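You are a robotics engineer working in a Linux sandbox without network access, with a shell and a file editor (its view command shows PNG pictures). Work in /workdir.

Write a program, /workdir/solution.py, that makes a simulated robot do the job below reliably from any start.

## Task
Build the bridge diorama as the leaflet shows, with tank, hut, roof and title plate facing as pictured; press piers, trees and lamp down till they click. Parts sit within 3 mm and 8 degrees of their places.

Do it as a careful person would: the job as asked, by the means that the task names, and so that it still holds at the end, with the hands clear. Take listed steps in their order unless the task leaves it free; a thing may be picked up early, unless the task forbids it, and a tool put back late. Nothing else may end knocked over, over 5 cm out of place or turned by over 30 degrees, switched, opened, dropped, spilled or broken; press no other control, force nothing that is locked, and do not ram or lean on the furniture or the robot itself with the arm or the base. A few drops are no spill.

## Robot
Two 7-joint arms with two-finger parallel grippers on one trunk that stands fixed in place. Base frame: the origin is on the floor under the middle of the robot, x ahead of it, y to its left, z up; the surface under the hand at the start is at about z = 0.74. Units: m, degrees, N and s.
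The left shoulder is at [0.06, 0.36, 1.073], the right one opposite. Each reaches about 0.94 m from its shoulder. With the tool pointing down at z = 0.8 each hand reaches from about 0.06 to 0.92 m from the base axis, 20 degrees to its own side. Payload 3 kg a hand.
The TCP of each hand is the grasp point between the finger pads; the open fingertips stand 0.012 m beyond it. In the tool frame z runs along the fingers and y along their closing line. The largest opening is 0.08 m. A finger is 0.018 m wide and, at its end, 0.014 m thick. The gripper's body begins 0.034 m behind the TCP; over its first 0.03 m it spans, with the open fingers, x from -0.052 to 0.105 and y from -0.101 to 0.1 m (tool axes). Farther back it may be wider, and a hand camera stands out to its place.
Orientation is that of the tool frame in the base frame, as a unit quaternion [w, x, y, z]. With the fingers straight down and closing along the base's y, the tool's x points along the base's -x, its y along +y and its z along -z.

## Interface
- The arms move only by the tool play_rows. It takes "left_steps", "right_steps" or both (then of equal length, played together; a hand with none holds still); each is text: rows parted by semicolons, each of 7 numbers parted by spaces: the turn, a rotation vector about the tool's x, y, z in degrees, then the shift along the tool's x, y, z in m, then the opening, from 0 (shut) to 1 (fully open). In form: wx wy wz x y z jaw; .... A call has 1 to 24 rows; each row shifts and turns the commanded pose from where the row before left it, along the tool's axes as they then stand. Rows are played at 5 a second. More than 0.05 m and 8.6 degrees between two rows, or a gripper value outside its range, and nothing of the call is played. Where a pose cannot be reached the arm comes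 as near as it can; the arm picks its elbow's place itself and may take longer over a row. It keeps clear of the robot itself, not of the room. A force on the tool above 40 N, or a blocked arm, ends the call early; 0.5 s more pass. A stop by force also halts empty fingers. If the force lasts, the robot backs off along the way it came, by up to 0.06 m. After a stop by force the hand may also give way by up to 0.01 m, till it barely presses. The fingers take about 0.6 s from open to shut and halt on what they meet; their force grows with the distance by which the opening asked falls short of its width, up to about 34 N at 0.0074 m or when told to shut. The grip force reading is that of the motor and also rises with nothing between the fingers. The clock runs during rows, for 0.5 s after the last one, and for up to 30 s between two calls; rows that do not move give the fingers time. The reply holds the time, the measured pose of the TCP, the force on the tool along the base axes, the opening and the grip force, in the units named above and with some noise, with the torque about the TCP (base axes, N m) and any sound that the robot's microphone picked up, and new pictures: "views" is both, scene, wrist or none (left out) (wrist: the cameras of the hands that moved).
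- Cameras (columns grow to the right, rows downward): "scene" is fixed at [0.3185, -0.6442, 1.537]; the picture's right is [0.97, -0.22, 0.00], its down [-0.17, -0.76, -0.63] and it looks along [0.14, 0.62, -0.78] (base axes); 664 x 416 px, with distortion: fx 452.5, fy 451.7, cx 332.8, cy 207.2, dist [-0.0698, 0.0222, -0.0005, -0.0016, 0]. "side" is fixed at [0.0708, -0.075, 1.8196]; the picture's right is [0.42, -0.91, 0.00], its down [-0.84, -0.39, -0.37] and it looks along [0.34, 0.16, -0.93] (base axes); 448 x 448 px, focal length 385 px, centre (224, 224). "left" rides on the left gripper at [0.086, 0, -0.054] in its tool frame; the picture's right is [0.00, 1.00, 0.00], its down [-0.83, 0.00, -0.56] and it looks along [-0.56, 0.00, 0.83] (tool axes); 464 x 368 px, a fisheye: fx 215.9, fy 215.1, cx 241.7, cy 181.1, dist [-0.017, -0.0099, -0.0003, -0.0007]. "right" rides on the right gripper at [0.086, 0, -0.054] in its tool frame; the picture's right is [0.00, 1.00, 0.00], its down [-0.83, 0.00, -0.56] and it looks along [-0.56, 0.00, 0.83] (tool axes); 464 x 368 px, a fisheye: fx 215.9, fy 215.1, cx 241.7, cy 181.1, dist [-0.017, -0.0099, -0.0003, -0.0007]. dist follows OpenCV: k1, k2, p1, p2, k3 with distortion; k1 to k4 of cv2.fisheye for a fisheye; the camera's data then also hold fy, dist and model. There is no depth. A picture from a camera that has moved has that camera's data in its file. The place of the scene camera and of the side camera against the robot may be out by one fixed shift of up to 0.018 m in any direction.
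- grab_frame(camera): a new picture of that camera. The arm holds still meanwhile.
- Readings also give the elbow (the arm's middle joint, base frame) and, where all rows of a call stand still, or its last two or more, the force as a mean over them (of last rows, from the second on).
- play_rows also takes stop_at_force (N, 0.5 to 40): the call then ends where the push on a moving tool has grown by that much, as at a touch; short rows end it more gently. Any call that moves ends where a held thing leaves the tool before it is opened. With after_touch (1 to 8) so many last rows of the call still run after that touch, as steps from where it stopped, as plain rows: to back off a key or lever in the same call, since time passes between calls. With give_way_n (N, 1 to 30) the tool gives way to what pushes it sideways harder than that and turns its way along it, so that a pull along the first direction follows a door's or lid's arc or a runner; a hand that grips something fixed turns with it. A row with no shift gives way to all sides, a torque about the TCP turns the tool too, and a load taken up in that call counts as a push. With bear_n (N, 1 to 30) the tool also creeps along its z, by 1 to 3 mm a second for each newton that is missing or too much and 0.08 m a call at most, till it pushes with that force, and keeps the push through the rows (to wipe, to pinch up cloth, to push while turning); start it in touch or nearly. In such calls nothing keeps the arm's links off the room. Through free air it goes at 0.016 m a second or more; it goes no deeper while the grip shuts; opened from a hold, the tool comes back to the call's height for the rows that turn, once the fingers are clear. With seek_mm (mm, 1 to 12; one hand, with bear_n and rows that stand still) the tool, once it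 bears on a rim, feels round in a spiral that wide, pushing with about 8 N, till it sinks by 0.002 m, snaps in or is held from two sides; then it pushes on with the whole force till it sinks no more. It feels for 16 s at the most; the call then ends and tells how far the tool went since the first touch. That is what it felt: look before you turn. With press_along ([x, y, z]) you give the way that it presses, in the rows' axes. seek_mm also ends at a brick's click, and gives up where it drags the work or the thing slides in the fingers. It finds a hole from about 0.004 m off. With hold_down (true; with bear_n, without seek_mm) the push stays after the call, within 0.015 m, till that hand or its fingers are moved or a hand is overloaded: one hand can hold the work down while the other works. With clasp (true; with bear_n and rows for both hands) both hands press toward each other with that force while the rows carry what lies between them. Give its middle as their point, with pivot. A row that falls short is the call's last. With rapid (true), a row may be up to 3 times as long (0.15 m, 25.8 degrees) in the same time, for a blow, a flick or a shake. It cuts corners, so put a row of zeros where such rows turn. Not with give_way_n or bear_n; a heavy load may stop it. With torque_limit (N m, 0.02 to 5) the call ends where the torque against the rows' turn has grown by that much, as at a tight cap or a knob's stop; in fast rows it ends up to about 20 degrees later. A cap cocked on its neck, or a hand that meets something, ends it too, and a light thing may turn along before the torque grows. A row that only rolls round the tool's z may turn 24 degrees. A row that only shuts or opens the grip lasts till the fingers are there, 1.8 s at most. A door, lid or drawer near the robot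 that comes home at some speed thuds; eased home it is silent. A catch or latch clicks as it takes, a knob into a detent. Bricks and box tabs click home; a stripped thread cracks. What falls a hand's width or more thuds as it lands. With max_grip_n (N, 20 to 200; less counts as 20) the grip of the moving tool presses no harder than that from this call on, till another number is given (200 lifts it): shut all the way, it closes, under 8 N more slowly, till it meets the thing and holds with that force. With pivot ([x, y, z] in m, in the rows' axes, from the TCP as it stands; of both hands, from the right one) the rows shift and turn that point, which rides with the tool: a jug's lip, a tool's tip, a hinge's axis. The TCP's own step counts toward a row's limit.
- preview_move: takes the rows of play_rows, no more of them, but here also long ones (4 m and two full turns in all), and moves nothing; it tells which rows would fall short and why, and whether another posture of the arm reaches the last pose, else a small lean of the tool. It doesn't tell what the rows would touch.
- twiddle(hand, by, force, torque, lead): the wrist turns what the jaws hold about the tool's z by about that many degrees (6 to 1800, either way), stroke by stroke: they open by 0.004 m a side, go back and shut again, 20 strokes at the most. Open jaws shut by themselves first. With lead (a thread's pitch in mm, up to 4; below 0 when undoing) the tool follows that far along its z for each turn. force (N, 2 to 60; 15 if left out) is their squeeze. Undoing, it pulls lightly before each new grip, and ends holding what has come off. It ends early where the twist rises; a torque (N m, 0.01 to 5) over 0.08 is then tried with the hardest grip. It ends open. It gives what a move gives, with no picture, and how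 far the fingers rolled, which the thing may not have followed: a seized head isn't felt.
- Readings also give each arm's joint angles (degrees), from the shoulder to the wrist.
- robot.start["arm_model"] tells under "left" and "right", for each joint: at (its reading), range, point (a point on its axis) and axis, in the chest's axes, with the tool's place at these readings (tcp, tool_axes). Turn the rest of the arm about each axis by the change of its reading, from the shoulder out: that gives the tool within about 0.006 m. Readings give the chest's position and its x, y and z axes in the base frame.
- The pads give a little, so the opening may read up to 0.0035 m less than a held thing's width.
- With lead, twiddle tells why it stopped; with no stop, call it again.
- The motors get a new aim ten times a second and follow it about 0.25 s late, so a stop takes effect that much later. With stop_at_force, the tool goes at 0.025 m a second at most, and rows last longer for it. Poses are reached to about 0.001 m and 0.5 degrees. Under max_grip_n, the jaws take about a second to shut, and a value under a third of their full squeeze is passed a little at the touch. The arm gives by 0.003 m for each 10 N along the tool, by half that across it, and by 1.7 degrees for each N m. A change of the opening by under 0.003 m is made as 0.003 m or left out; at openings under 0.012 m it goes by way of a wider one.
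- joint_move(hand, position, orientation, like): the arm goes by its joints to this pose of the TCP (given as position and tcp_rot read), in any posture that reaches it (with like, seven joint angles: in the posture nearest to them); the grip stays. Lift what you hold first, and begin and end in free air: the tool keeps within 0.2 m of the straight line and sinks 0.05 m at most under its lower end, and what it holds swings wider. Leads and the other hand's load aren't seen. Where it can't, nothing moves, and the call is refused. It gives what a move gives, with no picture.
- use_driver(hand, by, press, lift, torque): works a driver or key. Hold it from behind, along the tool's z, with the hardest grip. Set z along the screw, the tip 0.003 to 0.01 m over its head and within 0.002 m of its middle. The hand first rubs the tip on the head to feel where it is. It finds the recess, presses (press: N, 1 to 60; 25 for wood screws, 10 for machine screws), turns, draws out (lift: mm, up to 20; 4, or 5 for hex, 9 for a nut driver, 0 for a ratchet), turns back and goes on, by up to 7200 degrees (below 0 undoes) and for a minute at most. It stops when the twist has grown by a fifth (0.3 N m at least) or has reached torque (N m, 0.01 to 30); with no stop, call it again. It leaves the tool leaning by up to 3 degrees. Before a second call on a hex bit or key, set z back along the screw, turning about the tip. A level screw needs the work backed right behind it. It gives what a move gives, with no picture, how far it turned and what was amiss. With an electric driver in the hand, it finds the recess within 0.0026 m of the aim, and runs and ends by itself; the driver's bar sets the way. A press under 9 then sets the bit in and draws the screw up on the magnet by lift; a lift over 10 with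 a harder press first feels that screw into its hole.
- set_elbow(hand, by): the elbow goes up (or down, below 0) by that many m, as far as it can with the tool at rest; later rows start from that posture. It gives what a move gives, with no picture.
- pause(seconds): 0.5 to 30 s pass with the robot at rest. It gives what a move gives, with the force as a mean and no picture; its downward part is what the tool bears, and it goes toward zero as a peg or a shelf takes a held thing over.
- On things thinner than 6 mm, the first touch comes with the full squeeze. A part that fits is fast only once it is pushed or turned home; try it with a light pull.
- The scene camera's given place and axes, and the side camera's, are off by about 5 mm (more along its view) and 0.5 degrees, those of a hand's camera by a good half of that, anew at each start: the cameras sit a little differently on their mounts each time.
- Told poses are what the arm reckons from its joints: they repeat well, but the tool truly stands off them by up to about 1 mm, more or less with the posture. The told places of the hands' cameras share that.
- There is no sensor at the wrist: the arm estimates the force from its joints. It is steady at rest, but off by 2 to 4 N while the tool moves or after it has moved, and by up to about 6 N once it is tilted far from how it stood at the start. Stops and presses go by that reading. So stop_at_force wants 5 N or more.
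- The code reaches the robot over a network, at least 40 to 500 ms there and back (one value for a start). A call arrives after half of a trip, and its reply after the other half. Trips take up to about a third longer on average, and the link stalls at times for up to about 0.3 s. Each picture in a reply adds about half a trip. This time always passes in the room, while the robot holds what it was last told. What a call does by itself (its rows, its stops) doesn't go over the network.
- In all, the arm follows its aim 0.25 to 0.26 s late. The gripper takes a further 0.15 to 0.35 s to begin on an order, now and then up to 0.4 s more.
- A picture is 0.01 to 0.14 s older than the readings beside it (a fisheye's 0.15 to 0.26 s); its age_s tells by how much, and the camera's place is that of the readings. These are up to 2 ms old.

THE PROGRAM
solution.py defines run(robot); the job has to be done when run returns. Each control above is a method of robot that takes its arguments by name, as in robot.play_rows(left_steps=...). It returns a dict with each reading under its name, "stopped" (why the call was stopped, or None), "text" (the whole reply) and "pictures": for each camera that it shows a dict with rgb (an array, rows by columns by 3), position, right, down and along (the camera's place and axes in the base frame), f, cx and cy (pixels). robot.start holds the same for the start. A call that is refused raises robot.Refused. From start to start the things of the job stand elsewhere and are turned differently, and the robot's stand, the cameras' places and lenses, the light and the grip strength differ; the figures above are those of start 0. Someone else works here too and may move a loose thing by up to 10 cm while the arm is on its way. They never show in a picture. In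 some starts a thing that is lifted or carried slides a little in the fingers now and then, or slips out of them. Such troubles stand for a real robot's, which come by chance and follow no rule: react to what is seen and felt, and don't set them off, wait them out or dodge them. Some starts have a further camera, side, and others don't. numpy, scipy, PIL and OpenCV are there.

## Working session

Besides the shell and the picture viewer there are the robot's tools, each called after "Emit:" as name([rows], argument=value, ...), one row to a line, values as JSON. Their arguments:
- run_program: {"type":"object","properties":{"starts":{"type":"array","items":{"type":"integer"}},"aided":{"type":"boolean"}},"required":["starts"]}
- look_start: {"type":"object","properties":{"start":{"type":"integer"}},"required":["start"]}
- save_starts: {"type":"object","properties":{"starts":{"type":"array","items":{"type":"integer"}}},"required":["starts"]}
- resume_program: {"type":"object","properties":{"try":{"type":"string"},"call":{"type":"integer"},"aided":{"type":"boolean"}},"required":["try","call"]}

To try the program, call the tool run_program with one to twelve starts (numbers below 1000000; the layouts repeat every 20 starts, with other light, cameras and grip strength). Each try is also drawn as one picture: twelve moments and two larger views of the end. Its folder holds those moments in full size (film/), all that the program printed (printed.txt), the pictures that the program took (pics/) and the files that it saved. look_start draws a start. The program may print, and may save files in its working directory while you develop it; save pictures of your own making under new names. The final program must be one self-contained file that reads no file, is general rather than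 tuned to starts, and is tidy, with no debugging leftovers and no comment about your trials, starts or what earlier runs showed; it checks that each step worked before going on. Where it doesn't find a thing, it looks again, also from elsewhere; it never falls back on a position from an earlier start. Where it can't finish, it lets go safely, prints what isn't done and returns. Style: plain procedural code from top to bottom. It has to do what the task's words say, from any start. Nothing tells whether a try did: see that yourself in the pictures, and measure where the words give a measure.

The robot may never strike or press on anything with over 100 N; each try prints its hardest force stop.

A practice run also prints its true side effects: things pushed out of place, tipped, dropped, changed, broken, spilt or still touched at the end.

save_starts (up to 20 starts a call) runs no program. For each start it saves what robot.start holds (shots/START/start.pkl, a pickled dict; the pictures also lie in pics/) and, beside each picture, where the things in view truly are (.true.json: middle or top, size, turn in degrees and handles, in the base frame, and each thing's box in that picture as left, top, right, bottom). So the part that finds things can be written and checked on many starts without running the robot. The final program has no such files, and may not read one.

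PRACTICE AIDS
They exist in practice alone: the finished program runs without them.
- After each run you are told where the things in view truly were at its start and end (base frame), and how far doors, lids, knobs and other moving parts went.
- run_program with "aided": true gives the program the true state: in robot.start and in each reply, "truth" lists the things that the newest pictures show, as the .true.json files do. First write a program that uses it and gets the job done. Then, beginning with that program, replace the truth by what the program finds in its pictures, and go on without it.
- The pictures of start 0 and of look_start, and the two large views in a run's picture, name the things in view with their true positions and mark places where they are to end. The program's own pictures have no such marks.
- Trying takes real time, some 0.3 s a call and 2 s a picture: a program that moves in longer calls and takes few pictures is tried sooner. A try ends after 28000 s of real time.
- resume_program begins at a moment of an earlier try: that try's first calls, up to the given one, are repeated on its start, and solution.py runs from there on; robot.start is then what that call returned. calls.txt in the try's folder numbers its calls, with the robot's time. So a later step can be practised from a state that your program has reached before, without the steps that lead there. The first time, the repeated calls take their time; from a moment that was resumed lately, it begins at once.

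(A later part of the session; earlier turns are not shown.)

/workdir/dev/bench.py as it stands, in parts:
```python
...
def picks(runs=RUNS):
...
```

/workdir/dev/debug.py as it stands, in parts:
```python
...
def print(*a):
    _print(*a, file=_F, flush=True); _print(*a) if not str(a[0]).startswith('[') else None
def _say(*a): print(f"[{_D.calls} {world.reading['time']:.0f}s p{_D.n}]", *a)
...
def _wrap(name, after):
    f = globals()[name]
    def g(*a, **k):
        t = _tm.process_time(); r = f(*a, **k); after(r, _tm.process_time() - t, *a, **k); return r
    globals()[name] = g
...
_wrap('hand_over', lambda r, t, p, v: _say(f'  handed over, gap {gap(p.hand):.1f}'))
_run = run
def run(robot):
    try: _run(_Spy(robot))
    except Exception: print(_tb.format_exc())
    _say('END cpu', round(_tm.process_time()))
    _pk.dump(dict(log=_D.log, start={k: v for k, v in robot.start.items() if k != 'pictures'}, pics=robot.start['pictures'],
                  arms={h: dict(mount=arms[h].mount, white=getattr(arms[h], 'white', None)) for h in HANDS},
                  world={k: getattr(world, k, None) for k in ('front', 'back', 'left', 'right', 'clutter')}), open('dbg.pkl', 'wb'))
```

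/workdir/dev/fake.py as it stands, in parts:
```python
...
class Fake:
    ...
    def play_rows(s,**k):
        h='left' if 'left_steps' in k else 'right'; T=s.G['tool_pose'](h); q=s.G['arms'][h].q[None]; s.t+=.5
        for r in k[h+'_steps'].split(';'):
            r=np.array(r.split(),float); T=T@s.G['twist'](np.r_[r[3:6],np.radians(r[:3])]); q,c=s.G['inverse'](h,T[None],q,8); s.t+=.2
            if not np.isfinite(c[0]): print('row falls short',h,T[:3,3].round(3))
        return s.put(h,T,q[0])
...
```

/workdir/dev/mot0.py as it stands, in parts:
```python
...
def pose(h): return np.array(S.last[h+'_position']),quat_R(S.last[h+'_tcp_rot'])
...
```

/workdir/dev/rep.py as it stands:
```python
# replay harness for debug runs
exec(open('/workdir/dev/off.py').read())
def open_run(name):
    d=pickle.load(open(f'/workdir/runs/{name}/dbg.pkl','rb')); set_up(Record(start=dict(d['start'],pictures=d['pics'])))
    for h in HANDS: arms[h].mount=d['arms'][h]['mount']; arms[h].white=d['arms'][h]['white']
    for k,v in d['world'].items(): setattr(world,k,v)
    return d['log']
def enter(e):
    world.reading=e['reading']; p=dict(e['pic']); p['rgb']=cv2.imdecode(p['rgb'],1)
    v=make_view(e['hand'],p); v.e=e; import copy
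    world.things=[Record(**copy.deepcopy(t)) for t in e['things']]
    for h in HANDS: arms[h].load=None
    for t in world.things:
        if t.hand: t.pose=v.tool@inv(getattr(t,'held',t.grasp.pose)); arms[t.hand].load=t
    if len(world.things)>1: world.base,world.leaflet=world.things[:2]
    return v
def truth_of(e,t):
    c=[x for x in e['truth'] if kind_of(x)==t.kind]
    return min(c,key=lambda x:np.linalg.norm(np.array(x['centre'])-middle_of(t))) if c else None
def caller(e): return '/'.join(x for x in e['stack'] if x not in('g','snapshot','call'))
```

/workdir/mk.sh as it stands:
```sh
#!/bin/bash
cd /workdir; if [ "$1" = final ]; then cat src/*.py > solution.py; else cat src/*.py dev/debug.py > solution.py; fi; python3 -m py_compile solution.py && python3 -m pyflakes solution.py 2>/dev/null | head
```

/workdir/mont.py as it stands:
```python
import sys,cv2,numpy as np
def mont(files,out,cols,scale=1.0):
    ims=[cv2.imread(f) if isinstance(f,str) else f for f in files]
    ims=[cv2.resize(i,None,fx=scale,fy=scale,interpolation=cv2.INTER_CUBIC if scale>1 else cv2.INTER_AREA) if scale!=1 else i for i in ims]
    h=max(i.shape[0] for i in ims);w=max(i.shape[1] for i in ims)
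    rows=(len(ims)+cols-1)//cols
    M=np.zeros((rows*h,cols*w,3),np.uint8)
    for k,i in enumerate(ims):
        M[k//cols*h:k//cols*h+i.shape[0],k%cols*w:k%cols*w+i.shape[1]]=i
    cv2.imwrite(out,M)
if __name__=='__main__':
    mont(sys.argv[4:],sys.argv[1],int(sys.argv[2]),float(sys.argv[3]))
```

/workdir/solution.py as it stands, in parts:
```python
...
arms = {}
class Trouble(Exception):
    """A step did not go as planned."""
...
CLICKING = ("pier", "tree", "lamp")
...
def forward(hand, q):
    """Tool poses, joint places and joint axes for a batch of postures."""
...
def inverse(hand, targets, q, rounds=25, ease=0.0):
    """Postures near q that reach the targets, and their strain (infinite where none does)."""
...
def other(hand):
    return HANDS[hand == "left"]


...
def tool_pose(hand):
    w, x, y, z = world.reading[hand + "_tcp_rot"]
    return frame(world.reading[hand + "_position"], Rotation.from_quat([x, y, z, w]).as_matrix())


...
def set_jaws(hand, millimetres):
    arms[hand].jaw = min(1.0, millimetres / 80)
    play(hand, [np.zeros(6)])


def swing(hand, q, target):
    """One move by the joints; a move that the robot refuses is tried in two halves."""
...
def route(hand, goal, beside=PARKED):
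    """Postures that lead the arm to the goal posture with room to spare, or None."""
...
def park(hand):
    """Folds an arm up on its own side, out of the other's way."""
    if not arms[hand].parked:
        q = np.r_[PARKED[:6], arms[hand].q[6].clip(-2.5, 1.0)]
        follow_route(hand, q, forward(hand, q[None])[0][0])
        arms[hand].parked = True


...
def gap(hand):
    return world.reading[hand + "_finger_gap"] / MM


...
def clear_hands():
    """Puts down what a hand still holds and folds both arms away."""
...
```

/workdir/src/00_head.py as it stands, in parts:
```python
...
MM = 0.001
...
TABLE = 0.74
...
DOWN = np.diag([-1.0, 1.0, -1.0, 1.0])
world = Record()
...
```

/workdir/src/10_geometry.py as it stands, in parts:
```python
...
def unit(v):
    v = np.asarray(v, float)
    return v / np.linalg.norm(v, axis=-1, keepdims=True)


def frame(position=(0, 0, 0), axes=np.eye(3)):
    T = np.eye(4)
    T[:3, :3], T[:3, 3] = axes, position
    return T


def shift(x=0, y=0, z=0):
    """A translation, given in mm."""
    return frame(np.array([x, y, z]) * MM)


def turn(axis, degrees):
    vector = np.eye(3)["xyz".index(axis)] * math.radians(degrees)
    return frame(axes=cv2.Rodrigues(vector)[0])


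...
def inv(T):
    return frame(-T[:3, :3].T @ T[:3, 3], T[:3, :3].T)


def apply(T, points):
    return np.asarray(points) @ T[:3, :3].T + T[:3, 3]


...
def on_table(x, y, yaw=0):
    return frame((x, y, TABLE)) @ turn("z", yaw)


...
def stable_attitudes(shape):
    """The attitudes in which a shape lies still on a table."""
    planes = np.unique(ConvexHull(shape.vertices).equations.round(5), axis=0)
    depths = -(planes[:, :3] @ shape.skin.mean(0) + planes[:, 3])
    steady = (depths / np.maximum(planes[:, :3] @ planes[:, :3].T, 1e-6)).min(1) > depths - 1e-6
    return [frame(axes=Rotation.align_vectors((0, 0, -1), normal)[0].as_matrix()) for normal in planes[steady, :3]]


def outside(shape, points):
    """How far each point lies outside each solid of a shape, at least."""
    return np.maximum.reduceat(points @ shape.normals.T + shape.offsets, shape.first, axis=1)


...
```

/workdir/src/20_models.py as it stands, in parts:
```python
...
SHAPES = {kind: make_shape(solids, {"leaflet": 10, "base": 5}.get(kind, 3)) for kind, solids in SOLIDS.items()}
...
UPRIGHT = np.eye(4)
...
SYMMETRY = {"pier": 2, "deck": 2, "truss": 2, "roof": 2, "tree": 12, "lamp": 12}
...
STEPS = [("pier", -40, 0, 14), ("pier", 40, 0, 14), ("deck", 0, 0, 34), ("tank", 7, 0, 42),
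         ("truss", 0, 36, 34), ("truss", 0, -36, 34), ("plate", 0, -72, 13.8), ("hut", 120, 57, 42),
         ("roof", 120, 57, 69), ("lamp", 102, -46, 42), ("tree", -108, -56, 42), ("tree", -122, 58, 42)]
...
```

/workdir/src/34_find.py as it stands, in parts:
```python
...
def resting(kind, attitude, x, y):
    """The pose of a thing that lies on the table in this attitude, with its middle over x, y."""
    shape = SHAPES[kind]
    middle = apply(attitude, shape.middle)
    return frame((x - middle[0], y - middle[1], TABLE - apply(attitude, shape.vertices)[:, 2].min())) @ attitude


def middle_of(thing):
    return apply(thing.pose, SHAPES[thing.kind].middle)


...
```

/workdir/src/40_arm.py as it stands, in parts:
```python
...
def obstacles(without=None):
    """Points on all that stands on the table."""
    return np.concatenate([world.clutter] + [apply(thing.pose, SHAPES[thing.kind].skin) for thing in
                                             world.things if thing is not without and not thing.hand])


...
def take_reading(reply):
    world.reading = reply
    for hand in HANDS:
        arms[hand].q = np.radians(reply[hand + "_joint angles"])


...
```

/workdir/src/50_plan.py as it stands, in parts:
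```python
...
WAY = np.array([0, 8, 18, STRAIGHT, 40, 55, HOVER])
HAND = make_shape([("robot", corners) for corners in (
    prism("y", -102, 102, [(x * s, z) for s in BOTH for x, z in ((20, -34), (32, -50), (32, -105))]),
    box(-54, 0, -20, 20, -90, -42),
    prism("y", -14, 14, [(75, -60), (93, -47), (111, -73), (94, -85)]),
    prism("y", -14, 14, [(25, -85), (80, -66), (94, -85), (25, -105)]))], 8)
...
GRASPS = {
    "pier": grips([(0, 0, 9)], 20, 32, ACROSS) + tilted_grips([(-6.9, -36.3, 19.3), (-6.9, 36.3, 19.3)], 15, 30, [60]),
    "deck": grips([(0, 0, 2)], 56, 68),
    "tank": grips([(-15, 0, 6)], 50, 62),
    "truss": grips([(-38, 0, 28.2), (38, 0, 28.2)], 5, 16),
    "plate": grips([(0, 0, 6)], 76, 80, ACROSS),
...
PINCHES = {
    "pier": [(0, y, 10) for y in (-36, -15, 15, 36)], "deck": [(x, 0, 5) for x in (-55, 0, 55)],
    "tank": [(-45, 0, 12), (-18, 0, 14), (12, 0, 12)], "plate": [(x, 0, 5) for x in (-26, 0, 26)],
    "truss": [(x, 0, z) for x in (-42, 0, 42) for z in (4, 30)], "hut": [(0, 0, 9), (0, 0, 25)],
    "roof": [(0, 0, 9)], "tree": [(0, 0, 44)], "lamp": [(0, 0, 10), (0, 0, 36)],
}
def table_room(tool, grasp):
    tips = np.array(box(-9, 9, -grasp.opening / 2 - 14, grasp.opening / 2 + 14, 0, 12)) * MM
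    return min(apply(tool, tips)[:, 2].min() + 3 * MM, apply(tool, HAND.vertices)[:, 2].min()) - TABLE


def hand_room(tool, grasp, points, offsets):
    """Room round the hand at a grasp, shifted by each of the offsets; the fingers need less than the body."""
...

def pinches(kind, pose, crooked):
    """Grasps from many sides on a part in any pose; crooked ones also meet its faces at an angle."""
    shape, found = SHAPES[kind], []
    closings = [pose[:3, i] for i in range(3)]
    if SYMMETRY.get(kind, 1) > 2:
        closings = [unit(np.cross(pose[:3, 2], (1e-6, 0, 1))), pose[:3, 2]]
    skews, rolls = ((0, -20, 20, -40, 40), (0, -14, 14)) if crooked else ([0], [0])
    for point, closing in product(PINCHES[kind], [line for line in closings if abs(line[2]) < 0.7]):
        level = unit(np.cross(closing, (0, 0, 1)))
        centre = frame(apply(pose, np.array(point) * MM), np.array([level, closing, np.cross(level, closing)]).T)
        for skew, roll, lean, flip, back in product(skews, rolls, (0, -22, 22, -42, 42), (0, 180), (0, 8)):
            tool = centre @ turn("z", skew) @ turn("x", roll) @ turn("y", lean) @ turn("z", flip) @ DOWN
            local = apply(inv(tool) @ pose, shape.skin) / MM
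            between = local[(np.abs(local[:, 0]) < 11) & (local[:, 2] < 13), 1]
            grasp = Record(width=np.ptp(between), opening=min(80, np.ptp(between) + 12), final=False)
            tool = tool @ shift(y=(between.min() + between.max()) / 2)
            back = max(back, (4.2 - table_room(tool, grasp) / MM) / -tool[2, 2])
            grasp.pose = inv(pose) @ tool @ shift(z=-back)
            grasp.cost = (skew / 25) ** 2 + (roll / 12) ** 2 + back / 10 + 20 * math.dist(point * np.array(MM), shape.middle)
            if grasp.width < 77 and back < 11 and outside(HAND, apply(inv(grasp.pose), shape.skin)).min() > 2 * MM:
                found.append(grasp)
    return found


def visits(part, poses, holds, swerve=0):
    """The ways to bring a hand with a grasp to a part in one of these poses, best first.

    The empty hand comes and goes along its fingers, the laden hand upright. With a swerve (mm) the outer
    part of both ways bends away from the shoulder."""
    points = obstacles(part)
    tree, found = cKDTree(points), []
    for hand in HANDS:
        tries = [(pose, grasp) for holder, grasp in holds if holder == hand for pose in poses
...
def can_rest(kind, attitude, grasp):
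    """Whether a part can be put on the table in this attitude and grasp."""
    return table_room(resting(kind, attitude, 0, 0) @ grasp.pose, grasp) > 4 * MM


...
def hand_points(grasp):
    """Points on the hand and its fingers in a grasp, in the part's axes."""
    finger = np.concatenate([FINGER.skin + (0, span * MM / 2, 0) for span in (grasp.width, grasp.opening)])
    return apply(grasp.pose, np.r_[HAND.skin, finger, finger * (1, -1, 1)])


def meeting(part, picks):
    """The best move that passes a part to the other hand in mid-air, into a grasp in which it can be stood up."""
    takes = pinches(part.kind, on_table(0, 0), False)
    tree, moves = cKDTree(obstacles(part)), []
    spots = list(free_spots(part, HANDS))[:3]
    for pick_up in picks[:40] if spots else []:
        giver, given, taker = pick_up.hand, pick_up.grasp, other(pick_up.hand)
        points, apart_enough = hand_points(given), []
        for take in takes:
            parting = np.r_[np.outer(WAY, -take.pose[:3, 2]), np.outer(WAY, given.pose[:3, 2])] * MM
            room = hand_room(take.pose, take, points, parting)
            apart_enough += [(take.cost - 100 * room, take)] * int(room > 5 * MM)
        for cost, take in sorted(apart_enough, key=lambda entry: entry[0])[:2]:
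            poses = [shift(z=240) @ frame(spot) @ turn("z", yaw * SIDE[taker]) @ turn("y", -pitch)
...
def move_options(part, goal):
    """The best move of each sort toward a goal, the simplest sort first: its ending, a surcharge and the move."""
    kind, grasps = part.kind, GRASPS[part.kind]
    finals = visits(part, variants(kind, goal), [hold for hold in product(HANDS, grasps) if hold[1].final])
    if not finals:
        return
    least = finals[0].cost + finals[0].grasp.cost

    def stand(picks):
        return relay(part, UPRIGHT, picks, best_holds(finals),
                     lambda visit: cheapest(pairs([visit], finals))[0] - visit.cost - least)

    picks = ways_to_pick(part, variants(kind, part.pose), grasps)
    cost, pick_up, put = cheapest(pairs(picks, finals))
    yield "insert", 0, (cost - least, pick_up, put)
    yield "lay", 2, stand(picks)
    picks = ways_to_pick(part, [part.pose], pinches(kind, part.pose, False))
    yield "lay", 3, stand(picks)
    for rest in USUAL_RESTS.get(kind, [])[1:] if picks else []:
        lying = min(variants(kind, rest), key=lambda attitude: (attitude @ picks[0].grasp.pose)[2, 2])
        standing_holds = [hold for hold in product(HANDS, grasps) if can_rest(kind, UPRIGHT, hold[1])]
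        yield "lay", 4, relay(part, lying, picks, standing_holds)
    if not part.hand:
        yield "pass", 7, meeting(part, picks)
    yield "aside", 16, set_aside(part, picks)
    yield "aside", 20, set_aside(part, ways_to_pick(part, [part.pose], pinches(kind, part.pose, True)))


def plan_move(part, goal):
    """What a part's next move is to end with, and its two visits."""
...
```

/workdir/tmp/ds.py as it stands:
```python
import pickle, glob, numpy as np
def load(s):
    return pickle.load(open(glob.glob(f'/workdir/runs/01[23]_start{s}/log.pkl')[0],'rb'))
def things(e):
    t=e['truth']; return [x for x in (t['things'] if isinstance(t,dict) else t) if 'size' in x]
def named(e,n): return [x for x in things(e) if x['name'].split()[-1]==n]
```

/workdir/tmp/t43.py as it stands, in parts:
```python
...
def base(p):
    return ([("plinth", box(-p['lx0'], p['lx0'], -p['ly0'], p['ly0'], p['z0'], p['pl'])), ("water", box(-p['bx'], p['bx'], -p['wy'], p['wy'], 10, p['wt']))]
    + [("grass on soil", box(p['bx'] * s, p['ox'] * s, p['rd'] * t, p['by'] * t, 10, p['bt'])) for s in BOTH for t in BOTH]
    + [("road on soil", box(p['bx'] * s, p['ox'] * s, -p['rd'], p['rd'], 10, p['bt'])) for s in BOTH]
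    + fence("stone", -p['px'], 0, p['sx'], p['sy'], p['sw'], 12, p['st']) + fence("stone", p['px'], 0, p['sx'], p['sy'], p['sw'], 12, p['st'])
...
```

```bash
cd /workdir && cat > tmp/t58.py <<'E'
# offline: plan chains from random fallen poses
exec(open('/workdir/dev/rep.py').read())
import sys
rng=np.random.default_rng(int(sys.argv[1])); N=int(sys.argv[2]); where=sys.argv[3]
RUNS=['017_start%d'%s for s in (22,23,26,27,29,37,34,38)]
def run_plan(part,goal):
    o=''
    for _ in range(6):
        t0=time.process_time(); how,a,b=plan_move(part,goal); dt=time.process_time()-t0
        if not how: return o+f' !!!FAIL({dt:.0f}s)'
        if how=='pass':
            o+=f' PASS[{a.hand[0]}{a.cost:.1f}/g{a.grasp.cost:.1f}w{a.grasp.width:.0f} w{b.taker.grasp.width:.0f}]({dt:.0f}s)'; part.pose=b.pose; part.hand=b.taker.hand; part.grasp=b.taker.grasp; continue
        tilt=math.degrees(math.acos(min(1,-(b.pose@b.grasp.pose)[2,2])))
        sp=not any(a.grasp is g for g in GRASPS[part.kind])
        o+=f' {how}[{a.hand[0]}{a.cost:.1f}{"/P%.1f"%a.grasp.cost if sp else ""}>{b.cost:.1f}t{tilt:.0f}]'+(f'({dt:.0f}s)' if dt>4 else ''); part.pose=b.pose
        part.hand=None
        if how=='insert': return o
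    return o+' !!!LOOP'
def drop(part,pose):
    tree=cKDTree(obstacles(part)); sk=SHAPES[part.kind].skin
    for z in range(110,0,-1):
        if tree.query(apply(shift(z=z-1)@pose,sk))[0].min()<2.2*MM: return shift(z=z)@pose
    return pose
for n in range(N):
    r=RUNS[rng.integers(len(RUNS))]; log=open_run(r); k=rng.integers(12); kind,*at=STEPS[k]
    e=next(e for e in log if 'pick' in e['stack'] and sum(t['seat'] is not None for t in e['things'])==k); enter(e); take_reading(e['reading'])
    part=next(t for t in world.things if t.kind==kind and t.seat is None); goal=world.base.pose@shift(*at)
    A=stable_attitudes(SHAPES[kind]); A=A[rng.integers(len(A))]
    while True:
        f=rng.random(); p=middle_of(part)*f+goal[:3,3]*(1-f)+rng.normal(0,.03,3)
        T=drop(part,resting(kind,turn('z',rng.random()*360)@A,*p[:2])); low=(apply(T,SHAPES[kind].vertices)[:,2].min()-TABLE)/MM
        if (low>2)==(where=='base') and p[0]>world.front+.03: break
    part.pose=T
    print(r[4:],kind,'down',-A[2,:3],'at',apply(inv(world.base.pose),middle_of(part))*1000//1,run_plan(part,goal),flush=True)
E
export OMP_NUM_THREADS=1 OPENBLAS_NUM_THREADS=1; python3 - <<'E'
exec(open('/workdir/dev/off.py').read())
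for k in GRASPS: print(k,len(stable_attitudes(SHAPES[k])),[np.round(-A[2,:3],1).tolist() for A in stable_attitudes(SHAPES[k])][:12])
E
(timeout 500 python3 tmp/t58.py 1 25 table > tmp/o1.txt 2>&1 & timeout 500 python3 tmp/t58.py 2 25 base > tmp/o2.txt 2>&1; wait); cat tmp/o1.txt; echo; cat tmp/o2.txt
```

```text
pier 6 [[-1.0, -0.0, -0.0], [-0.0, -1.0, -0.0], [-0.0, -0.0, -1.0], [0.0, -0.0, 1.0], [0.0, 1.0, -0.0], [1.0, -0.0, -0.0]]
deck 6 [[-1.0, -0.0, -0.0], [-0.0, -1.0, -0.0], [-0.0, -0.0, -1.0], [0.0, -0.0, 1.0], [0.0, 1.0, -0.0], [1.0, -0.0, -0.0]]
tank 6 [[-0.0, -0.8, 0.6], [-0.0, -0.0, -1.0], [0.0, -0.0, 1.0], [0.0, 0.8, 0.6], [0.0, -1.0, -0.1], [0.0, 1.0, -0.1]]
truss 4 [[-0.0, -1.0, 0.1], [-0.0, -0.0, -1.0], [0.0, -0.0, 1.0], [0.0, 1.0, 0.1]]
plate 6 [[-1.0, -0.0, -0.0], [-0.0, -0.9, 0.4], [-0.0, -0.0, -1.0], [0.0, -0.0, 1.0], [0.0, 1.0, -0.0], [1.0, -0.0, -0.0]]
hut 6 [[-1.0, -0.0, -0.0], [-0.0, -1.0, -0.0], [-0.0, -0.0, -1.0], [0.0, -0.0, 1.0], [0.0, 1.0, -0.0], [1.0, -0.0, -0.0]]
roof 7 [[-1.0, -0.0, -0.0], [-0.0, -1.0, -0.0], [-0.0, -0.5, 0.9], [-0.0, -0.0, -1.0], [0.0, 0.5, 0.9], [0.0, 1.0, -0.0], [1.0, -0.0, -0.0]]
tree 14 [[-1.0, -0.3, 0.0], [-1.0, 0.3, 0.0], [-0.7, -0.7, -0.0], [-0.7, 0.7, -0.0], [-0.3, -1.0, 0.0], [-0.3, 1.0, 0.0], [-0.0, -0.0, -1.0], [0.0, -0.0, 1.0], [0.3, -1.0, 0.0], [0.3, 1.0, 0.0], [0.7, -0.7, -0.0], [0.7, 0.7, -0.0]]
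lamp 22 [[-1.0, -0.2, 0.0], [-1.0, 0.2, 0.0], [-0.8, -0.6, 0.0], [-0.8, 0.6, 0.0], [-0.7, -0.7, 0.1], [-0.7, 0.7, 0.1], [-0.6, -0.8, 0.0], [-0.6, 0.8, 0.0], [-0.2, -1.0, 0.0], [-0.2, 1.0, 0.0], [-0.0, -0.0, -1.0], [0.0, -0.0, 1.0]]
start27 plate down [ 0.  1. -0.] at [217. -30.   6.]  aside[r0.4/P0.9>0.1t0](8s) aside[r0.1/P0.7>0.1t0](6s) aside[r0.1/P0.7>0.1t0](6s) aside[r0.1/P0.7>0.1t0](6s) aside[r0.1/P0.7>0.1t0](6s) aside[r0.1/P0.7>0.1t0](6s) !!!LOOP
start38 tree down [-0. -0. -1.] at [344. -67.  39.]  insert[r0.0>0.3t0]
start29 lamp down [-0.98  0.19  0.05] at [-181. -114.    8.]  PASS[r0.1/g0.9w67 w5](4s) lay[l0.0/P0.9>0.1t42](4s) insert[l0.0>0.1t0]
start37 tree down [-0.97 -0.26  0.  ] at [206.  57.  13.]  aside[r0.7/P1.1>0.1t42](9s) lay[r0.2/P0.4>0.1t48](6s) insert[l0.2>0.0t0](4s)
start26 tree down [ 0.71  0.71 -0.  ] at [-278.  -13.   13.]  lay[r0.2/P0.4>0.2t48](5s) insert[r0.1>0.2t0]
start27 truss down [0.   1.   0.06] at [-245.   29.    3.]  aside[l0.0/P2.4>0.0t0] aside[l0.0/P2.4>0.0t0] aside[l0.0/P2.4>0.0t0] aside[l0.0/P2.4>0.0t0] aside[l0.0/P2.4>0.0t0] aside[l0.0/P2.4>0.0t0] !!!LOOP
start29 truss down [ 0. -0.  1.] at [191. -52.  16.]  PASS[l0.1/g0.9w8 w5](4s) lay[r0.0/P0.3>0.4t0] insert[l0.0>0.4t15]
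start22 tree down [ 0.97 -0.26  0.  ] at [226.  -8.  13.]  lay[r0.1/P0.9>0.1t15](6s) lay[r0.3>0.3t60](5s) insert[l0.2>0.0t0]
start38 lamp down [-0.83  0.56  0.04] at [253.  38.   8.]  lay[r0.1/P0.9>0.3t4](10s) lay[l0.2>0.2t60](6s) insert[l0.0>0.1t0]
start37 plate down [-0. -0. -1.] at [282. -24.   9.]  insert[r0.9>2.1t15]
start37 hut down [-0. -0. -1.] at [246. -37.  16.]  insert[l0.2>0.2t0]
start38 tank down [-0.   -0.83  0.55] at [ 342. -128.   22.]  aside[l0.5/P1.8>0.1t19](5s) PASS[l0.7/g0.2w32 w50](3s) lay[r0.0/P1.3>0.0t22] insert[r0.1>1.0t0]
start29 plate down [ 0. -0.  1.] at [-236.   75.    9.]  PASS[r0.1/g0.1w14 w76](5s) lay[l0.0/P0.9>0.0t0] insert[l0.0>1.7t15]
start26 roof down [0.   0.51 0.86] at [-201.  -55.    9.]  aside[r1.4/P0.8>0.1t0](5s) PASS[l0.3/g0.2w42 w44](3s) lay[r0.0/P0.5>0.1t0] insert[r0.1>1.3t0]
start23 pier down [ 1. -0. -0.] at [-296.  -92.    9.]  lay[r2.2>1.0t60] insert[r0.1>0.9t0]
start29 deck down [-1. -0. -0.] at [489. 211.  74.]  insert[l0.1>0.2t15]
start38 pier down [ 0.  1. -0.] at [-147. -141.   43.]  insert[l2.1>1.6t30]
start37 deck down [ 1. -0. -0.] at [-236.   12.   74.]  lay[l0.1>0.1t30] insert[l0.1>0.1t0]
start37 pier down [ 1. -0. -0.] at [-271.  -36.    9.]  lay[l1.6>0.5t60] insert[l0.1>0.8t0]
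start26 tree down [ 0. -0.  1.] at [-310.   42.   39.]  aside[r0.1/P2.3>0.1t44] aside[r0.1/P2.3>0.1t44] aside[r0.1/P2.3>0.1t44] aside[r0.1/P2.3>0.1t44] aside[r0.1/P2.3>0.1t44] aside[r0.1/P2.3>0.1t44] !!!LOOP
start23 hut down [-1. -0. -0.] at [215. -37.  18.]  PASS[l0.6/g0.2w34 w36](7s) lay[r0.0/P1.0>0.5t42](5s) insert[r0.1>0.2t0]
start22 deck down [-0. -0. -1.] at [-243.  -39.    5.]  insert[l0.5>0.1t0]
start23 hut down [-0. -0. -1.] at [188. -88.  16.]  insert[r0.7>0.2t15]
start23 hut down [ 0.  1. -0.] at [213. -95.  18.]  PASS[l0.5/g0.2w34 w36](7s) lay[r0.0/P1.0>0.5t42](5s) insert[r0.1>0.2t0]
start38 tank down [0.   0.83 0.55] at [ 293. -130.   22.]  aside[l0.7/P2.4>0.1t19](6s) PASS[l0.7/g0.2w32 w50](4s) lay[r0.0/P1.3>0.0t22] insert[r0.1>1.0t0]

start34 tank down [-0.   -0.83  0.55] at [ 328. -183.   52.]  PASS[r0.1/g0.2w32 w50](4s) lay[l0.0/P0.7>0.1t42] insert[l0.5>0.9t0]
start26 tree down [-0.97 -0.26  0.  ] at [-171.  -16.   55.]  lay[r0.7>0.1t50](5s) insert[l0.3>0.1t0]
start37 roof down [ 1. -0. -0.] at [141. -18.  65.]  PASS[l0.1/g0.9w23 w44](6s) lay[r0.0/P0.9>0.1t22] insert[l0.3>1.0t0]
start27 tree down [ 0.97 -0.26  0.  ] at [ 78. -11. 113.]  insert[l0.5>0.0t30]
start27 tree down [ 0. -0.  1.] at [  5.  27. 105.]  aside[l0.5/P2.3>0.3t44] aside[l1.3/P2.3>0.4t44] aside[r0.1/P2.3>0.1t44] aside[r0.1/P2.3>0.1t44] aside[r0.1/P2.3>0.1t44] aside[r0.1/P2.3>0.1t44] !!!LOOP
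start37 tank down [-0.   -0.83  0.55] at [68. 34. 69.]  PASS[l2.1/g1.0w32 w50](6s) lay[r0.0/P1.3>0.1t22] insert[l0.2>0.8t0]
start27 truss down [ 0. -0.  1.] at [-157.   85.   61.]  PASS[l0.2/g0.3w8 w5](4s) lay[r0.0/P0.9>0.0t0] insert[r0.0>0.5t15]
start38 truss down [-0.   -1.    0.06] at [-183.  -18.   48.]  PASS[l0.2/g0.9w34 w5](6s) lay[r0.0/P0.9>0.5t22] insert[l0.1>0.4t15]
start26 truss down [ 0. -0.  1.] at [184. -86.  61.]  PASS[l0.1/g0.3w8 w5](4s) lay[r0.0/P0.9>0.0t0] insert[r0.1>0.6t15]
start27 tree down [ 0. -0.  1.] at [-82.  52.  83.]  aside[l0.3/P2.3>0.4t44] aside[r0.1/P2.3>0.1t44] aside[r0.1/P2.3>0.1t44] aside[r0.1/P2.3>0.1t44] aside[r0.1/P2.3>0.1t44] aside[r0.1/P2.3>0.1t44] !!!LOOP
start22 tank down [ 0. -0.  1.] at [55. -2. 63.]  PASS[l0.1/g0.2w50 w50](3s) lay[r0.0/P1.0>0.0t0] insert[r0.0>1.0t0]
start22 tree down [-0.71 -0.71 -0.  ] at [-14. -78.  48.]  lay[l0.6/P0.9>0.1t15](5s) lay[l0.1>0.1t50] insert[l0.0>0.0t0]
start37 tree down [-0. -0. -1.] at [-95.  31.  84.]  insert[l0.0>0.3t15]
start38 tree down [-0.71 -0.71 -0.  ] at [127. -88.  57.]  insert[r2.5>0.3t15]
start26 pier down [ 0.  1. -0.] at [144. -44.  89.]  insert[l3.0>1.1t15]
start38 plate down [-0. -0. -1.] at [ 91. -94.  54.]  insert[r1.7>1.9t15]
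start22 tree down [ 0.71  0.71 -0.  ] at [-29. -51.  77.]  lay[r1.0>0.5t60](6s) insert[l0.2>0.0t0]
start37 pier down [ 1. -0. -0.] at [-266.   -8.   22.]  lay[l0.4/P1.1>0.2t0] lay[l0.2>0.5t60] insert[l0.1>0.8t0]
start37 pier down [ 0.  1. -0.] at [-150.  -37.   88.]  lay[l1.7>0.5t60] insert[l0.2>0.8t0]
start27 tree down [-0.71 -0.71 -0.  ] at [ 28. -19.  83.]  lay[l0.4/P0.9>0.1t15](6s) lay[l0.3>0.1t50] insert[l0.0>0.3t0]
start27 tree down [ 0.71 -0.71 -0.  ] at [-23. 101.  26.]  lay[r1.1>0.1t60](4s) insert[l0.3>0.0t0]
start26 pier down [-1. -0. -0.] at [146.   9.  59.]  lay[l0.8>1.6t60] insert[l0.4>0.8t0]
start27 tree down [ 0.71  0.71 -0.  ] at [-19.   7.  90.]  insert[l1.0>0.0t30]
start22 roof down [ 0.  1. -0.] at [134.  91.  79.]  aside[r1.0/P0.1>0.1t22](6s) PASS[l0.3/g0.9w23 w42](8s) lay[r0.0/P0.9>0.1t22](4s) insert[l0.4>1.0t0]
start23 truss down [-0.   -1.    0.06] at [-20.  41.  80.]  PASS[l0.1/g0.9w34 w5](5s) lay[r0.0/P0.9>1.9t42] insert[l0.3>0.5t15]
```

```bash
cd /workdir && cat > tmp/t59.py <<'E'
exec(open('/workdir/dev/rep.py').read())
log=open_run('017_start27'); e=next(e for e in log if 'pick' in e['stack'] and sum(t['seat'] is not None for t in e['things'])==6); enter(e); take_reading(e['reading'])
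kind=sys.argv[1]; part=next(t for t in world.things if t.kind==kind)
takes=pinches(kind,on_table(0,0),False)
def d(g): return f"p{g.pose[:3,3]*1000} z{g.pose[:3,2]} y{g.pose[:3,1]} x{g.pose[:3,0]} w{g.width:.0f}"
print(len(takes))
for A in stable_attitudes(SHAPES[kind]):
    P=pinches(kind,resting(kind,A,0,0),False); best=[]
    for g in P:
        pts=hand_points(g)
        for t in takes:
            parting = np.r_[np.outer(WAY, -t.pose[:3, 2]), np.outer(WAY, g.pose[:3, 2])] * MM
            best.append((hand_room(t.pose,t,pts,parting)*1000,g,t))
    best.sort(key=lambda x:-x[0])
    print('down',-A[2,:3],len(P),'standable',sum(can_rest(kind,UPRIGHT,g) for g in P),'pairs',sum(b[0]>5 for b in best))
    for b in best[:2]: print('    ',round(b[0],1),d(b[1]),'|',d(b[2]))
E
python3 tmp/t59.py plate
```

```text
24
down [-1. -0. -0.] 66 standable 0 pairs 166
     18.5 p[26.  0.  5.] z[-1.  0. -0.] y[0. 1. 0.] x[-0.  0.  1.] w14 | p[-26.    0.   13.2] z[ 0.  0. -1.] y[0. 1. 0.] x[-1.  0.  0.] w14
     18.5 p[26.  0.  5.] z[-1.  0. -0.] y[0. 1. 0.] x[-0.  0.  1.] w14 | p[-26.    0.   13.2] z[ 0.  0. -1.] y[0. 1. 0.] x[-1.  0.  0.] w14
down [-0.   -0.93  0.37] 36 standable 0 pairs 72
     15.9 p[ 0.    6.9  -1.55] z[ 0.   -0.73  0.69] y[1. 0. 0.] x[ 0.   -0.69 -0.73] w76 | p[ 0.   0.  13.2] z[ 0.  0. -1.] y[0. 1. 0.] x[-1.  0.  0.] w14
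     15.9 p[ 0.    6.9  -1.55] z[ 0.   -0.73  0.69] y[1. 0. 0.] x[ 0.   -0.69 -0.73] w76 | p[ 0.   0.  13.2] z[ 0.  0. -1.] y[0. 1. 0.] x[-1.  0.  0.] w14
down [-0. -0. -1.] 24 standable 24 pairs 0
     -31.5 p[-26.    0.   13.2] z[ 0.  0. -1.] y[0. 1. 0.] x[-1.  0.  0.] w14 | p[26.   0.  13.2] z[ 0.  0. -1.] y[0. 1. 0.] x[-1.  0.  0.] w14
     -31.5 p[-26.    0.   13.2] z[ 0.  0. -1.] y[0. 1. 0.] x[-1.  0.  0.] w14 | p[26.   0.  13.2] z[ 0.  0. -1.] y[0. 1. 0.] x[-1.  0.  0.] w14
down [ 0. -0.  1.] 94 standable 0 pairs 616
     18.5 p[-0.  0.  5.] z[0. 0. 1.] y[1. 0. 0.] x[ 0. -1.  0.] w76 | p[ 0.   0.  13.2] z[ 0.  0. -1.] y[0. 1. 0.] x[-1.  0.  0.] w14
     18.5 p[-0.  0.  5.] z[0. 0. 1.] y[1. 0. 0.] x[ 0. -1.  0.] w76 | p[ 0.   0.  13.2] z[ 0.  0. -1.] y[0. 1. 0.] x[-1.  0.  0.] w14
down [ 0.  1. -0.] 72 standable 0 pairs 56
     11.6 p[-29.51  -8.7    9.35] z[0.37 0.93 0.  ] y[-0.  0. -1.] x[ 0.93 -0.37 -0.  ] w19 | p[26.   0.  13.2] z[ 0.  0. -1.] y[0. 1. 0.] x[-1.  0.  0.] w14
     11.6 p[-29.51  -8.7    9.35] z[0.37 0.93 0.  ] y[-0.  0. -1.] x[ 0.93 -0.37 -0.  ] w19 | p[26.   0.  13.2] z[ 0.  0. -1.] y[0. 1. 0.] x[-1.  0.  0.] w14
down [ 1. -0. -0.] 66 standable 0 pairs 166
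     18.5 p[-26.   0.   5.] z[ 1.  0. -0.] y[0. 1. 0.] x[-0.  0. -1.] w14 | p[26.  -0.  13.2] z[ 0.  0. -1.] y[-0. -1.  0.] x[ 1. -0.  0.] w14
     18.5 p[-26.   0.   5.] z[ 1.  0. -0.] y[0. 1. 0.] x[-0.  0. -1.] w14 | p[26.  -0.  13.2] z[ 0.  0. -1.] y[-0. -1.  0.] x[ 1. -0.  0.] w14
```

```bash
cd /workdir && python3 - <<'E'
s=open('/workdir/src/50_plan.py').read()
a=s.index('def pinches('); b=s.index('def visits(')
s=s[:a]+'''def pinch(kind, pose, tool, back):
    """The grasp of a part between fingers that stand at least so far (mm) back from a tool pose, or None."""
    skin = SHAPES[kind].skin
    local = apply(inv(tool) @ pose, skin) / MM
    between = local[(np.abs(local[:, 0]) < 11) & (local[:, 2] < 13), 1]
    grasp = Record(width=np.ptp(between), opening=min(80, np.ptp(between) + 12), final=False)
    tool = tool @ shift(y=(between.min() + between.max()) / 2)
    back = max(back, (4.2 - table_room(tool, grasp) / MM) / -tool[2, 2])
    grasp.pose, grasp.cost = inv(pose) @ tool @ shift(z=-back), back / 10
    on_pads = local[(np.abs(local[:, 0]) < 9) & (local[:, 2] + back < 9), 1]
    if (back < 13 and len(on_pads) and grasp.width < min(77, np.ptp(on_pads) + 4)
            and outside(HAND, apply(inv(grasp.pose), skin)).min() > 2 * MM):
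        return grasp
    return None


def pinches(kind, pose, crooked=False):
    """Grasps from many sides on a part in any pose; crooked ones also meet its faces at an angle."""
    closings = [unit(line * (1, 1, abs(line[2]) > 0.12)) for line in pose[:3, :3].T if abs(line[2]) < 0.7]
    if SYMMETRY.get(kind, 1) > 2:
        closings = [unit(np.cross(pose[:3, 2], (1e-6, 0, 1)))]
    skews, rolls = ((0, -20, 20, -40, 40), (0, -14, 14)) if crooked else ([0], [0])
    found = []
    for point, closing in product(np.array(PINCHES[kind]) * MM, closings):
        level = unit(np.cross(closing, (0, 0, 1)))
        centre = frame(apply(pose, point), np.array([level, closing, np.cross(level, closing)]).T)
        for skew, roll, lean, flip, back in product(skews, rolls, (0, -22, 22, -42, 42), (0, 180), (0, 8)):
            tool = centre @ turn("z", skew) @ turn("x", roll) @ turn("y", lean) @ turn("z", flip) @ DOWN
            grasp = pinch(kind, pose, tool, back)
            if grasp and not (found and np.allclose(grasp.pose, found[-1].pose)):
                grasp.cost += (skew / 25) ** 2 + (roll / 12) ** 2 + 20 * math.dist(point, SHAPES[kind].middle)
                found.append(grasp)
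    return found


'''+s[b:]
s=s.replace('pinches(part.kind, on_table(0, 0), False)','pinches(part.kind, on_table(0, 0))').replace('pinches(kind, part.pose, False)','pinches(kind, part.pose)').replace('pinches(kind, part.pose, True)','pinches(kind, part.pose, crooked=True)')
s=s.replace('for pick_up in picks[:40] if spots else []:','for pick_up in picks if spots else []:')
open('/workdir/src/50_plan.py','w').write(s)
E
cat > tmp/t60.py <<'E'
# offline: plan chains from every stable attitude, on the free table
src=open('/workdir/tmp/t58.py').read(); exec(src[:src.index('for n in range(N)')])
for k in map(int,sys.argv[4:]):
  kind,*at=STEPS[k]
  for A in stable_attitudes(SHAPES[kind])[:4 if kind in('tree','lamp') else None]:
   for n in range(N):
    r=RUNS[rng.integers(len(RUNS))]; log=open_run(r)
    e=next(e for e in log if 'pick' in e['stack'] and sum(t['seat'] is not None for t in e['things'])==k); enter(e); take_reading(e['reading'])
    part=next(t for t in world.things if t.kind==kind and t.seat is None); goal=world.base.pose@shift(*at)
    while True:
        f=rng.random(); p=middle_of(part)*f+goal[:3,3]*(1-f)+rng.normal(0,.03,3)
        T=drop(part,resting(kind,turn('z',rng.random()*360)@A,*p[:2])); low=(apply(T,SHAPES[kind].vertices)[:,2].min()-TABLE)/MM
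        if (low>2)==(where=='base') and p[0]>world.front+.03: break
    part.pose=T
    print(r[4:],kind,'down',np.round(-A[2,:3],1),'at',apply(inv(world.base.pose),middle_of(part))*1000//1,run_plan(part,goal),flush=True)
E
export OMP_NUM_THREADS=1 OPENBLAS_NUM_THREADS=1; (timeout 560 python3 tmp/t60.py 1 1 table 6 4 2 0 9 > tmp/o1.txt 2>&1 & timeout 560 python3 tmp/t60.py 2 1 table 3 7 8 10 > tmp/o2.txt 2>&1; wait); cat tmp/o1.txt; echo; cat tmp/o2.txt
```

```text
start27 plate down [-1. -0. -0.] at [ 169. -107.   37.]  PASS[r0.2/g0.5w14 w14](5s) lay[l0.0/P1.3>0.0t0] insert[l0.0>4.5t15]
start29 plate down [-0.  -0.9  0.4] at [-184.   17.    5.]  PASS[r0.4/g0.9w76 w14](4s) lay[l0.0/P0.9>0.0t0] insert[l0.0>1.7t15]
start38 plate down [-0. -0. -1.] at [ 292. -240.    9.]  insert[r3.5>1.9t15]
start34 plate down [ 0. -0.  1.] at [ 181. -190.    9.]  PASS[l0.4/g0.1w14 w76](5s) lay[r0.0/P0.9>0.6t0](4s) insert[r0.2>2.2t15]
start26 plate down [ 0.  1. -0.] at [-200.   -5.    7.]  PASS[l1.8/g1.8w19 w14](7s) lay[r0.0/P1.7>0.3t22](4s) insert[l0.4>1.6t15]
start37 plate down [ 1. -0. -0.] at [249. -28.  37.]  PASS[r0.1/g0.5w19 w14](5s) lay[l0.0/P1.3>0.1t0] insert[l0.1>4.1t30]
start27 truss down [-0.  -1.   0.1] at [-190.  105.    3.]  PASS[l0.7/g1.8w34 w5](4s) lay[r0.0/P0.3>0.0t42] insert[r0.0>0.5t15]
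start38 truss down [-0. -0. -1.] at [-203.   11.   16.]  insert[l0.0>0.4t15]
start29 truss down [ 0. -0.  1.] at [242.  23.  16.]  PASS[l0.1/g0.3w8 w5](4s) lay[r0.0/P0.9>0.4t0] insert[l0.0>0.4t15]
start22 truss down [0.  1.  0.1] at [-218.   84.    3.]  PASS[l0.7/g1.8w34 w5](4s) lay[r0.0/P0.5>0.0t42] insert[r0.0>0.5t15]
start27 deck down [-1. -0. -0.] at [-371.  -83.   74.]  insert[r3.0>0.4t30]
start37 deck down [-0. -1. -0.] at [-250.   42.   27.]  PASS[l0.0/g0.0w11 w56](3s) lay[r0.0/P2.3>0.1t22] insert[l0.4>0.1t0]
start23 deck down [-0. -0. -1.] at [-251.   -8.    5.]  insert[r0.5>0.2t0]
start37 deck down [ 0. -0.  1.] at [-346.   40.    5.]  PASS[l0.1/g1.1w56 w56](3s) lay[r0.0/P1.9>0.1t0] insert[l0.4>0.1t0]
start29 deck down [ 0.  1. -0.] at [436. 163.  27.]  PASS[l0.1/g0.8w11 w56](3s) lay[r0.0/P2.3>0.1t22] insert[r0.2>0.2t0]
start34 deck down [ 1. -0. -0.] at [-290.  -17.   74.]  PASS[l0.0/g1.1w56 w56](3s) lay[r0.0/P0.8>0.4t0] insert[r0.4>0.2t0]
start27 pier down [-1. -0. -0.] at [   1. -146.   10.]  lay[r0.4/P1.0>0.3t0](6s) lay[r0.4>1.5t60] insert[l0.3>0.8t0]
start26 pier down [-0. -1. -0.] at [183. -12.  44.]  PASS[l0.0/g0.7w20 w20](5s) lay[r0.0/P0.6>0.2t0] insert[l0.1>0.8t0]
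start37 pier down [-0. -0. -1.] at [ -65. -127.   13.]  insert[r0.9>1.0t0]
start38 pier down [ 0. -0.  1.] at [-201. -133.   12.]  PASS[l0.4/g0.3w20 w20](4s) lay[r0.0/P1.3>0.6t22] insert[l0.3>0.8t0]
start37 pier down [ 0.  1. -0.] at [-123. -124.   44.]  insert[l2.2>1.6t30]
start34 pier down [ 1. -0. -0.] at [-179. -140.   10.]  lay[r1.0/P0.6>0.4t0](6s) lay[l1.6>1.1t60] insert[r0.4>0.9t0]
start34 lamp down [-1.  -0.2  0. ] at [232.  19.   8.]  PASS[r0.6/g1.3w20 w13](5s) lay[l0.0/P0.9>0.0t22] insert[l0.0>0.2t0]
start37 lamp down [-1.   0.2  0. ] at [  28. -137.    8.]  PASS[r0.6/g1.3w20 w13](6s) lay[l0.0/P0.9>0.3t0] insert[l0.3>0.1t0]
start22 lamp down [-0.8 -0.6  0. ] at [285. -10.   8.]  lay[l0.3/P0.9>0.4t4](9s) lay[r0.1>0.1t60](6s) insert[l0.3>0.1t0]
start23 lamp down [-0.8  0.6  0. ] at [ 163. -164.    8.]  lay[l0.6/P0.9>0.0t4](5s) lay[l0.1>0.8t60] insert[l0.0>0.2t0]

start34 tank down [-0.  -0.8  0.6] at [ 450. -150.   22.]  PASS[r0.2/g1.5w32 w50](3s) lay[l0.0/P1.5>0.1t42] insert[l0.2>1.1t15]
start26 tank down [-0. -0. -1.] at [-221. -127.   17.]  insert[r0.6>1.1t0]
start27 tank down [ 0. -0.  1.] at [411.  26.  16.]  PASS[r0.0/g0.2w50 w50](3s) lay[l0.0/P1.0>0.1t0] insert[l0.1>0.8t0]
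start29 tank down [0.  0.8 0.6] at [-367.  -84.   22.]  aside[r0.1/P2.8>0.0t0] PASS[r1.0/g1.5w32 w50](3s) lay[l0.0/P1.3>0.1t22] insert[l0.1>0.9t0]
start29 tank down [ 0.  -1.  -0.1] at [-352.  -34.   24.]  PASS[r0.3/g0.2w35 w50](4s) lay[l0.0/P1.3>0.1t22] insert[l0.1>0.9t0]
start34 tank down [ 0.   1.  -0.1] at [454. -78.  24.]  PASS[r0.7/g0.2w35 w50](4s) lay[l0.0/P1.3>0.1t22] insert[l0.2>0.9t0]
start37 hut down [-1. -0. -0.] at [187. -98.  18.]  PASS[r2.0/g1.0w34 w36](16s) lay[l0.0/P1.0>0.1t42] insert[l0.0>0.2t0]
start22 hut down [-0. -1. -0.] at [195. 117.  18.]  PASS[r1.5/g1.0w34 w36](13s) lay[l0.0/P1.0>0.1t42] insert[l0.0>0.2t0]
start23 hut down [-0. -0. -1.] at [ 188. -101.   16.]  insert[l0.4>0.3t0]
start29 hut down [ 0. -0.  1.] at [-220.  -43.   16.]  PASS[r0.1/g0.2w36 w36](4s) lay[l0.0/P0.2>0.0t22] insert[l0.0>0.1t0]
start34 hut down [ 0.  1. -0.] at [  36. -128.   18.]  PASS[l1.6/g0.2w36 w36](10s) lay[r0.0/P1.0>0.2t0] insert[r0.3>0.2t0]
start38 hut down [ 1. -0. -0.] at [ 238. -127.   18.]  PASS[l0.6/g0.2w34 w36](6s) lay[r0.0/P1.0>0.4t42] insert[r0.2>0.2t0]
start27 roof down [-1. -0. -0.] at [235.  18.  20.]  PASS[r0.1/g0.9w23 w44](5s) lay[l0.0/P0.9>0.0t22] insert[l0.0>1.0t0]
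start26 roof down [-0. -1. -0.] at [-189.  -74.   22.]  PASS[l0.6/g1.3w42 w44](5s) lay[r0.0/P0.5>0.1t0] insert[r0.1>1.3t0]
start22 roof down [-0.  -0.5  0.9] at [189. 148.   9.]  PASS[r0.6/g0.2w42 w44](3s) lay[l0.0/P0.5>0.0t0] insert[l0.0>1.0t0]
start26 roof down [-0. -0. -1.] at [-253.  -67.   11.]  insert[r0.1>1.3t0]
start38 roof down [0.  0.5 0.9] at [  65. -125.    9.]  PASS[l1.2/g0.4w42 w44](5s) lay[r0.0/P0.5>0.2t0] insert[r0.2>1.0t0]
start34 roof down [ 0.  1. -0.] at [207. -26.  22.]  PASS[l0.4/g0.9w23 w42](5s) lay[r0.0/P0.9>0.5t22](5s) insert[r0.3>1.0t0]
start34 roof down [ 1. -0. -0.] at [184.  15.  20.]  aside[r0.9/P1.5>0.2t22](17s) PASS[l0.3/g0.9w23 w44](5s) lay[r0.0/P0.8>0.5t22](5s) insert[r0.3>1.0t0]
start29 tree down [-1.  -0.3  0. ] at [-401.   -6.   13.]  lay[r0.8/P0.3>1.1t68](6s) insert[r0.1>0.1t0]
start37 tree down [-1.   0.3  0. ] at [165. 111.  13.]  aside[l0.5/P3.5>0.3t22](8s) lay[l1.5/P0.4>0.3t48](5s) insert[r0.3>0.4t0]
start29 tree down [-0.7 -0.7 -0. ] at [-209.   -3.   13.]  lay[r0.7/P0.9>0.4t48](7s) insert[r0.1>0.1t0](5s)
start29 tree down [-0.7  0.7 -0. ] at [-224.    3.   13.]  lay[r1.8/P0.9>1.1t68](5s) insert[r0.1>0.1t0](5s)
```

```bash
cd /workdir && python3 - <<'E'
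s=open('dev/debug.py').read()
s=s.replace("_run = run\n","""_wrap('set_jaws', lambda r, t, h, mm: _say(f'    shut {h} gap {gap(h):.1f}') if mm == 0 else None)
_run = run
""")
s=s.replace("""for k in ('front', 'back', 'left', 'right', 'clutter')}),""","""for k in ('front', 'back', 'left', 'right', 'clutter')}, final=[vars(t) for t in world.things]),""")
open('dev/debug.py','w').write(s)
open('dev/drops.py','w').write('''
# practice harness: every part is let fall once on a laden move
_R = np.random.default_rng(int(_tm.time() * 1e3) % 2 ** 31); _travel = travel; _dropped = set()
def travel(hand, q, target):
    part = arms[hand].load
    if part and part.name not in _dropped and _R.random() < (0.5 if part.kind in CLICKING and part.grasp.final is False else 1):
        _dropped.add(part.name); park(other(hand)); arms[hand].parked = False
        way = route(hand, q, arms[other(hand)].q)
        if way:
            stops = [arms[hand].q] + way; i = _R.integers(len(way)); f = _R.random()
            for via in way[:i]: swing(hand, via, forward(hand, via[None])[0][0])
            A, B = (forward(hand, (stops[i] + (stops[i + 1] - stops[i]) * g)[None])[0][0] for g in (f * 0.8, f * 0.8 + 0.2))
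            A, B = shift(z=_R.random() * 30) @ A, shift(z=20) @ B
            qa = inverse(hand, A[None], (stops[i] + (stops[i + 1] - stops[i]) * f * 0.8)[None])[0][0]
            swing(hand, qa, A)
            d = A[:3, :3].T @ (B[:3, 3] - A[:3, 3]); d *= min(1, 0.1 / np.linalg.norm(d)); w = _R.normal(0, 2.5, 3).clip(-4.5, 4.5)
            jaw = min(1, (gap(hand) + 20) / 80)
            rows = ';'.join(' '.join(f'{v:.5f}' for v in (*w, *d / 4, jaw)) for _ in range(4))
            take_reading(world.robot.play_rows(**{hand + '_steps': rows})); arms[hand].aim = tool_pose(hand)
            arms[hand].load = None; set_jaws(hand, 0); arms[hand].load = part
            _say(f'DROPPED {part.kind}')
            raise Trouble(f'the {part.kind} was let fall')
    return _travel(hand, q, target)
_fill = fill_seat
def fill_seat(kind, seat):
    r = _fill(kind, seat)
    if not r: _say('FAILED', kind)
    if not r and kind not in ('pier', 'deck', 'hut'):
        clear_hands()
        for t in world.things:
            if t.kind == kind and t.seat is None and t.handled: t.seat = inv(world.base.pose) @ t.pose; t.lost = False; t.clicked = True; return t
    return r
''')
open('mk.sh','w').write('''#!/bin/bash
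cd /workdir
case "$1" in final) cat src/*.py;; drops) cat src/*.py dev/debug.py dev/drops.py;; *) cat src/*.py dev/debug.py;; esac > solution.py
python3 -m py_compile solution.py && python3 -m pyflakes solution.py 2>/dev/null | head
''')
E
./mk.sh drops
```

```text
(no output)
```

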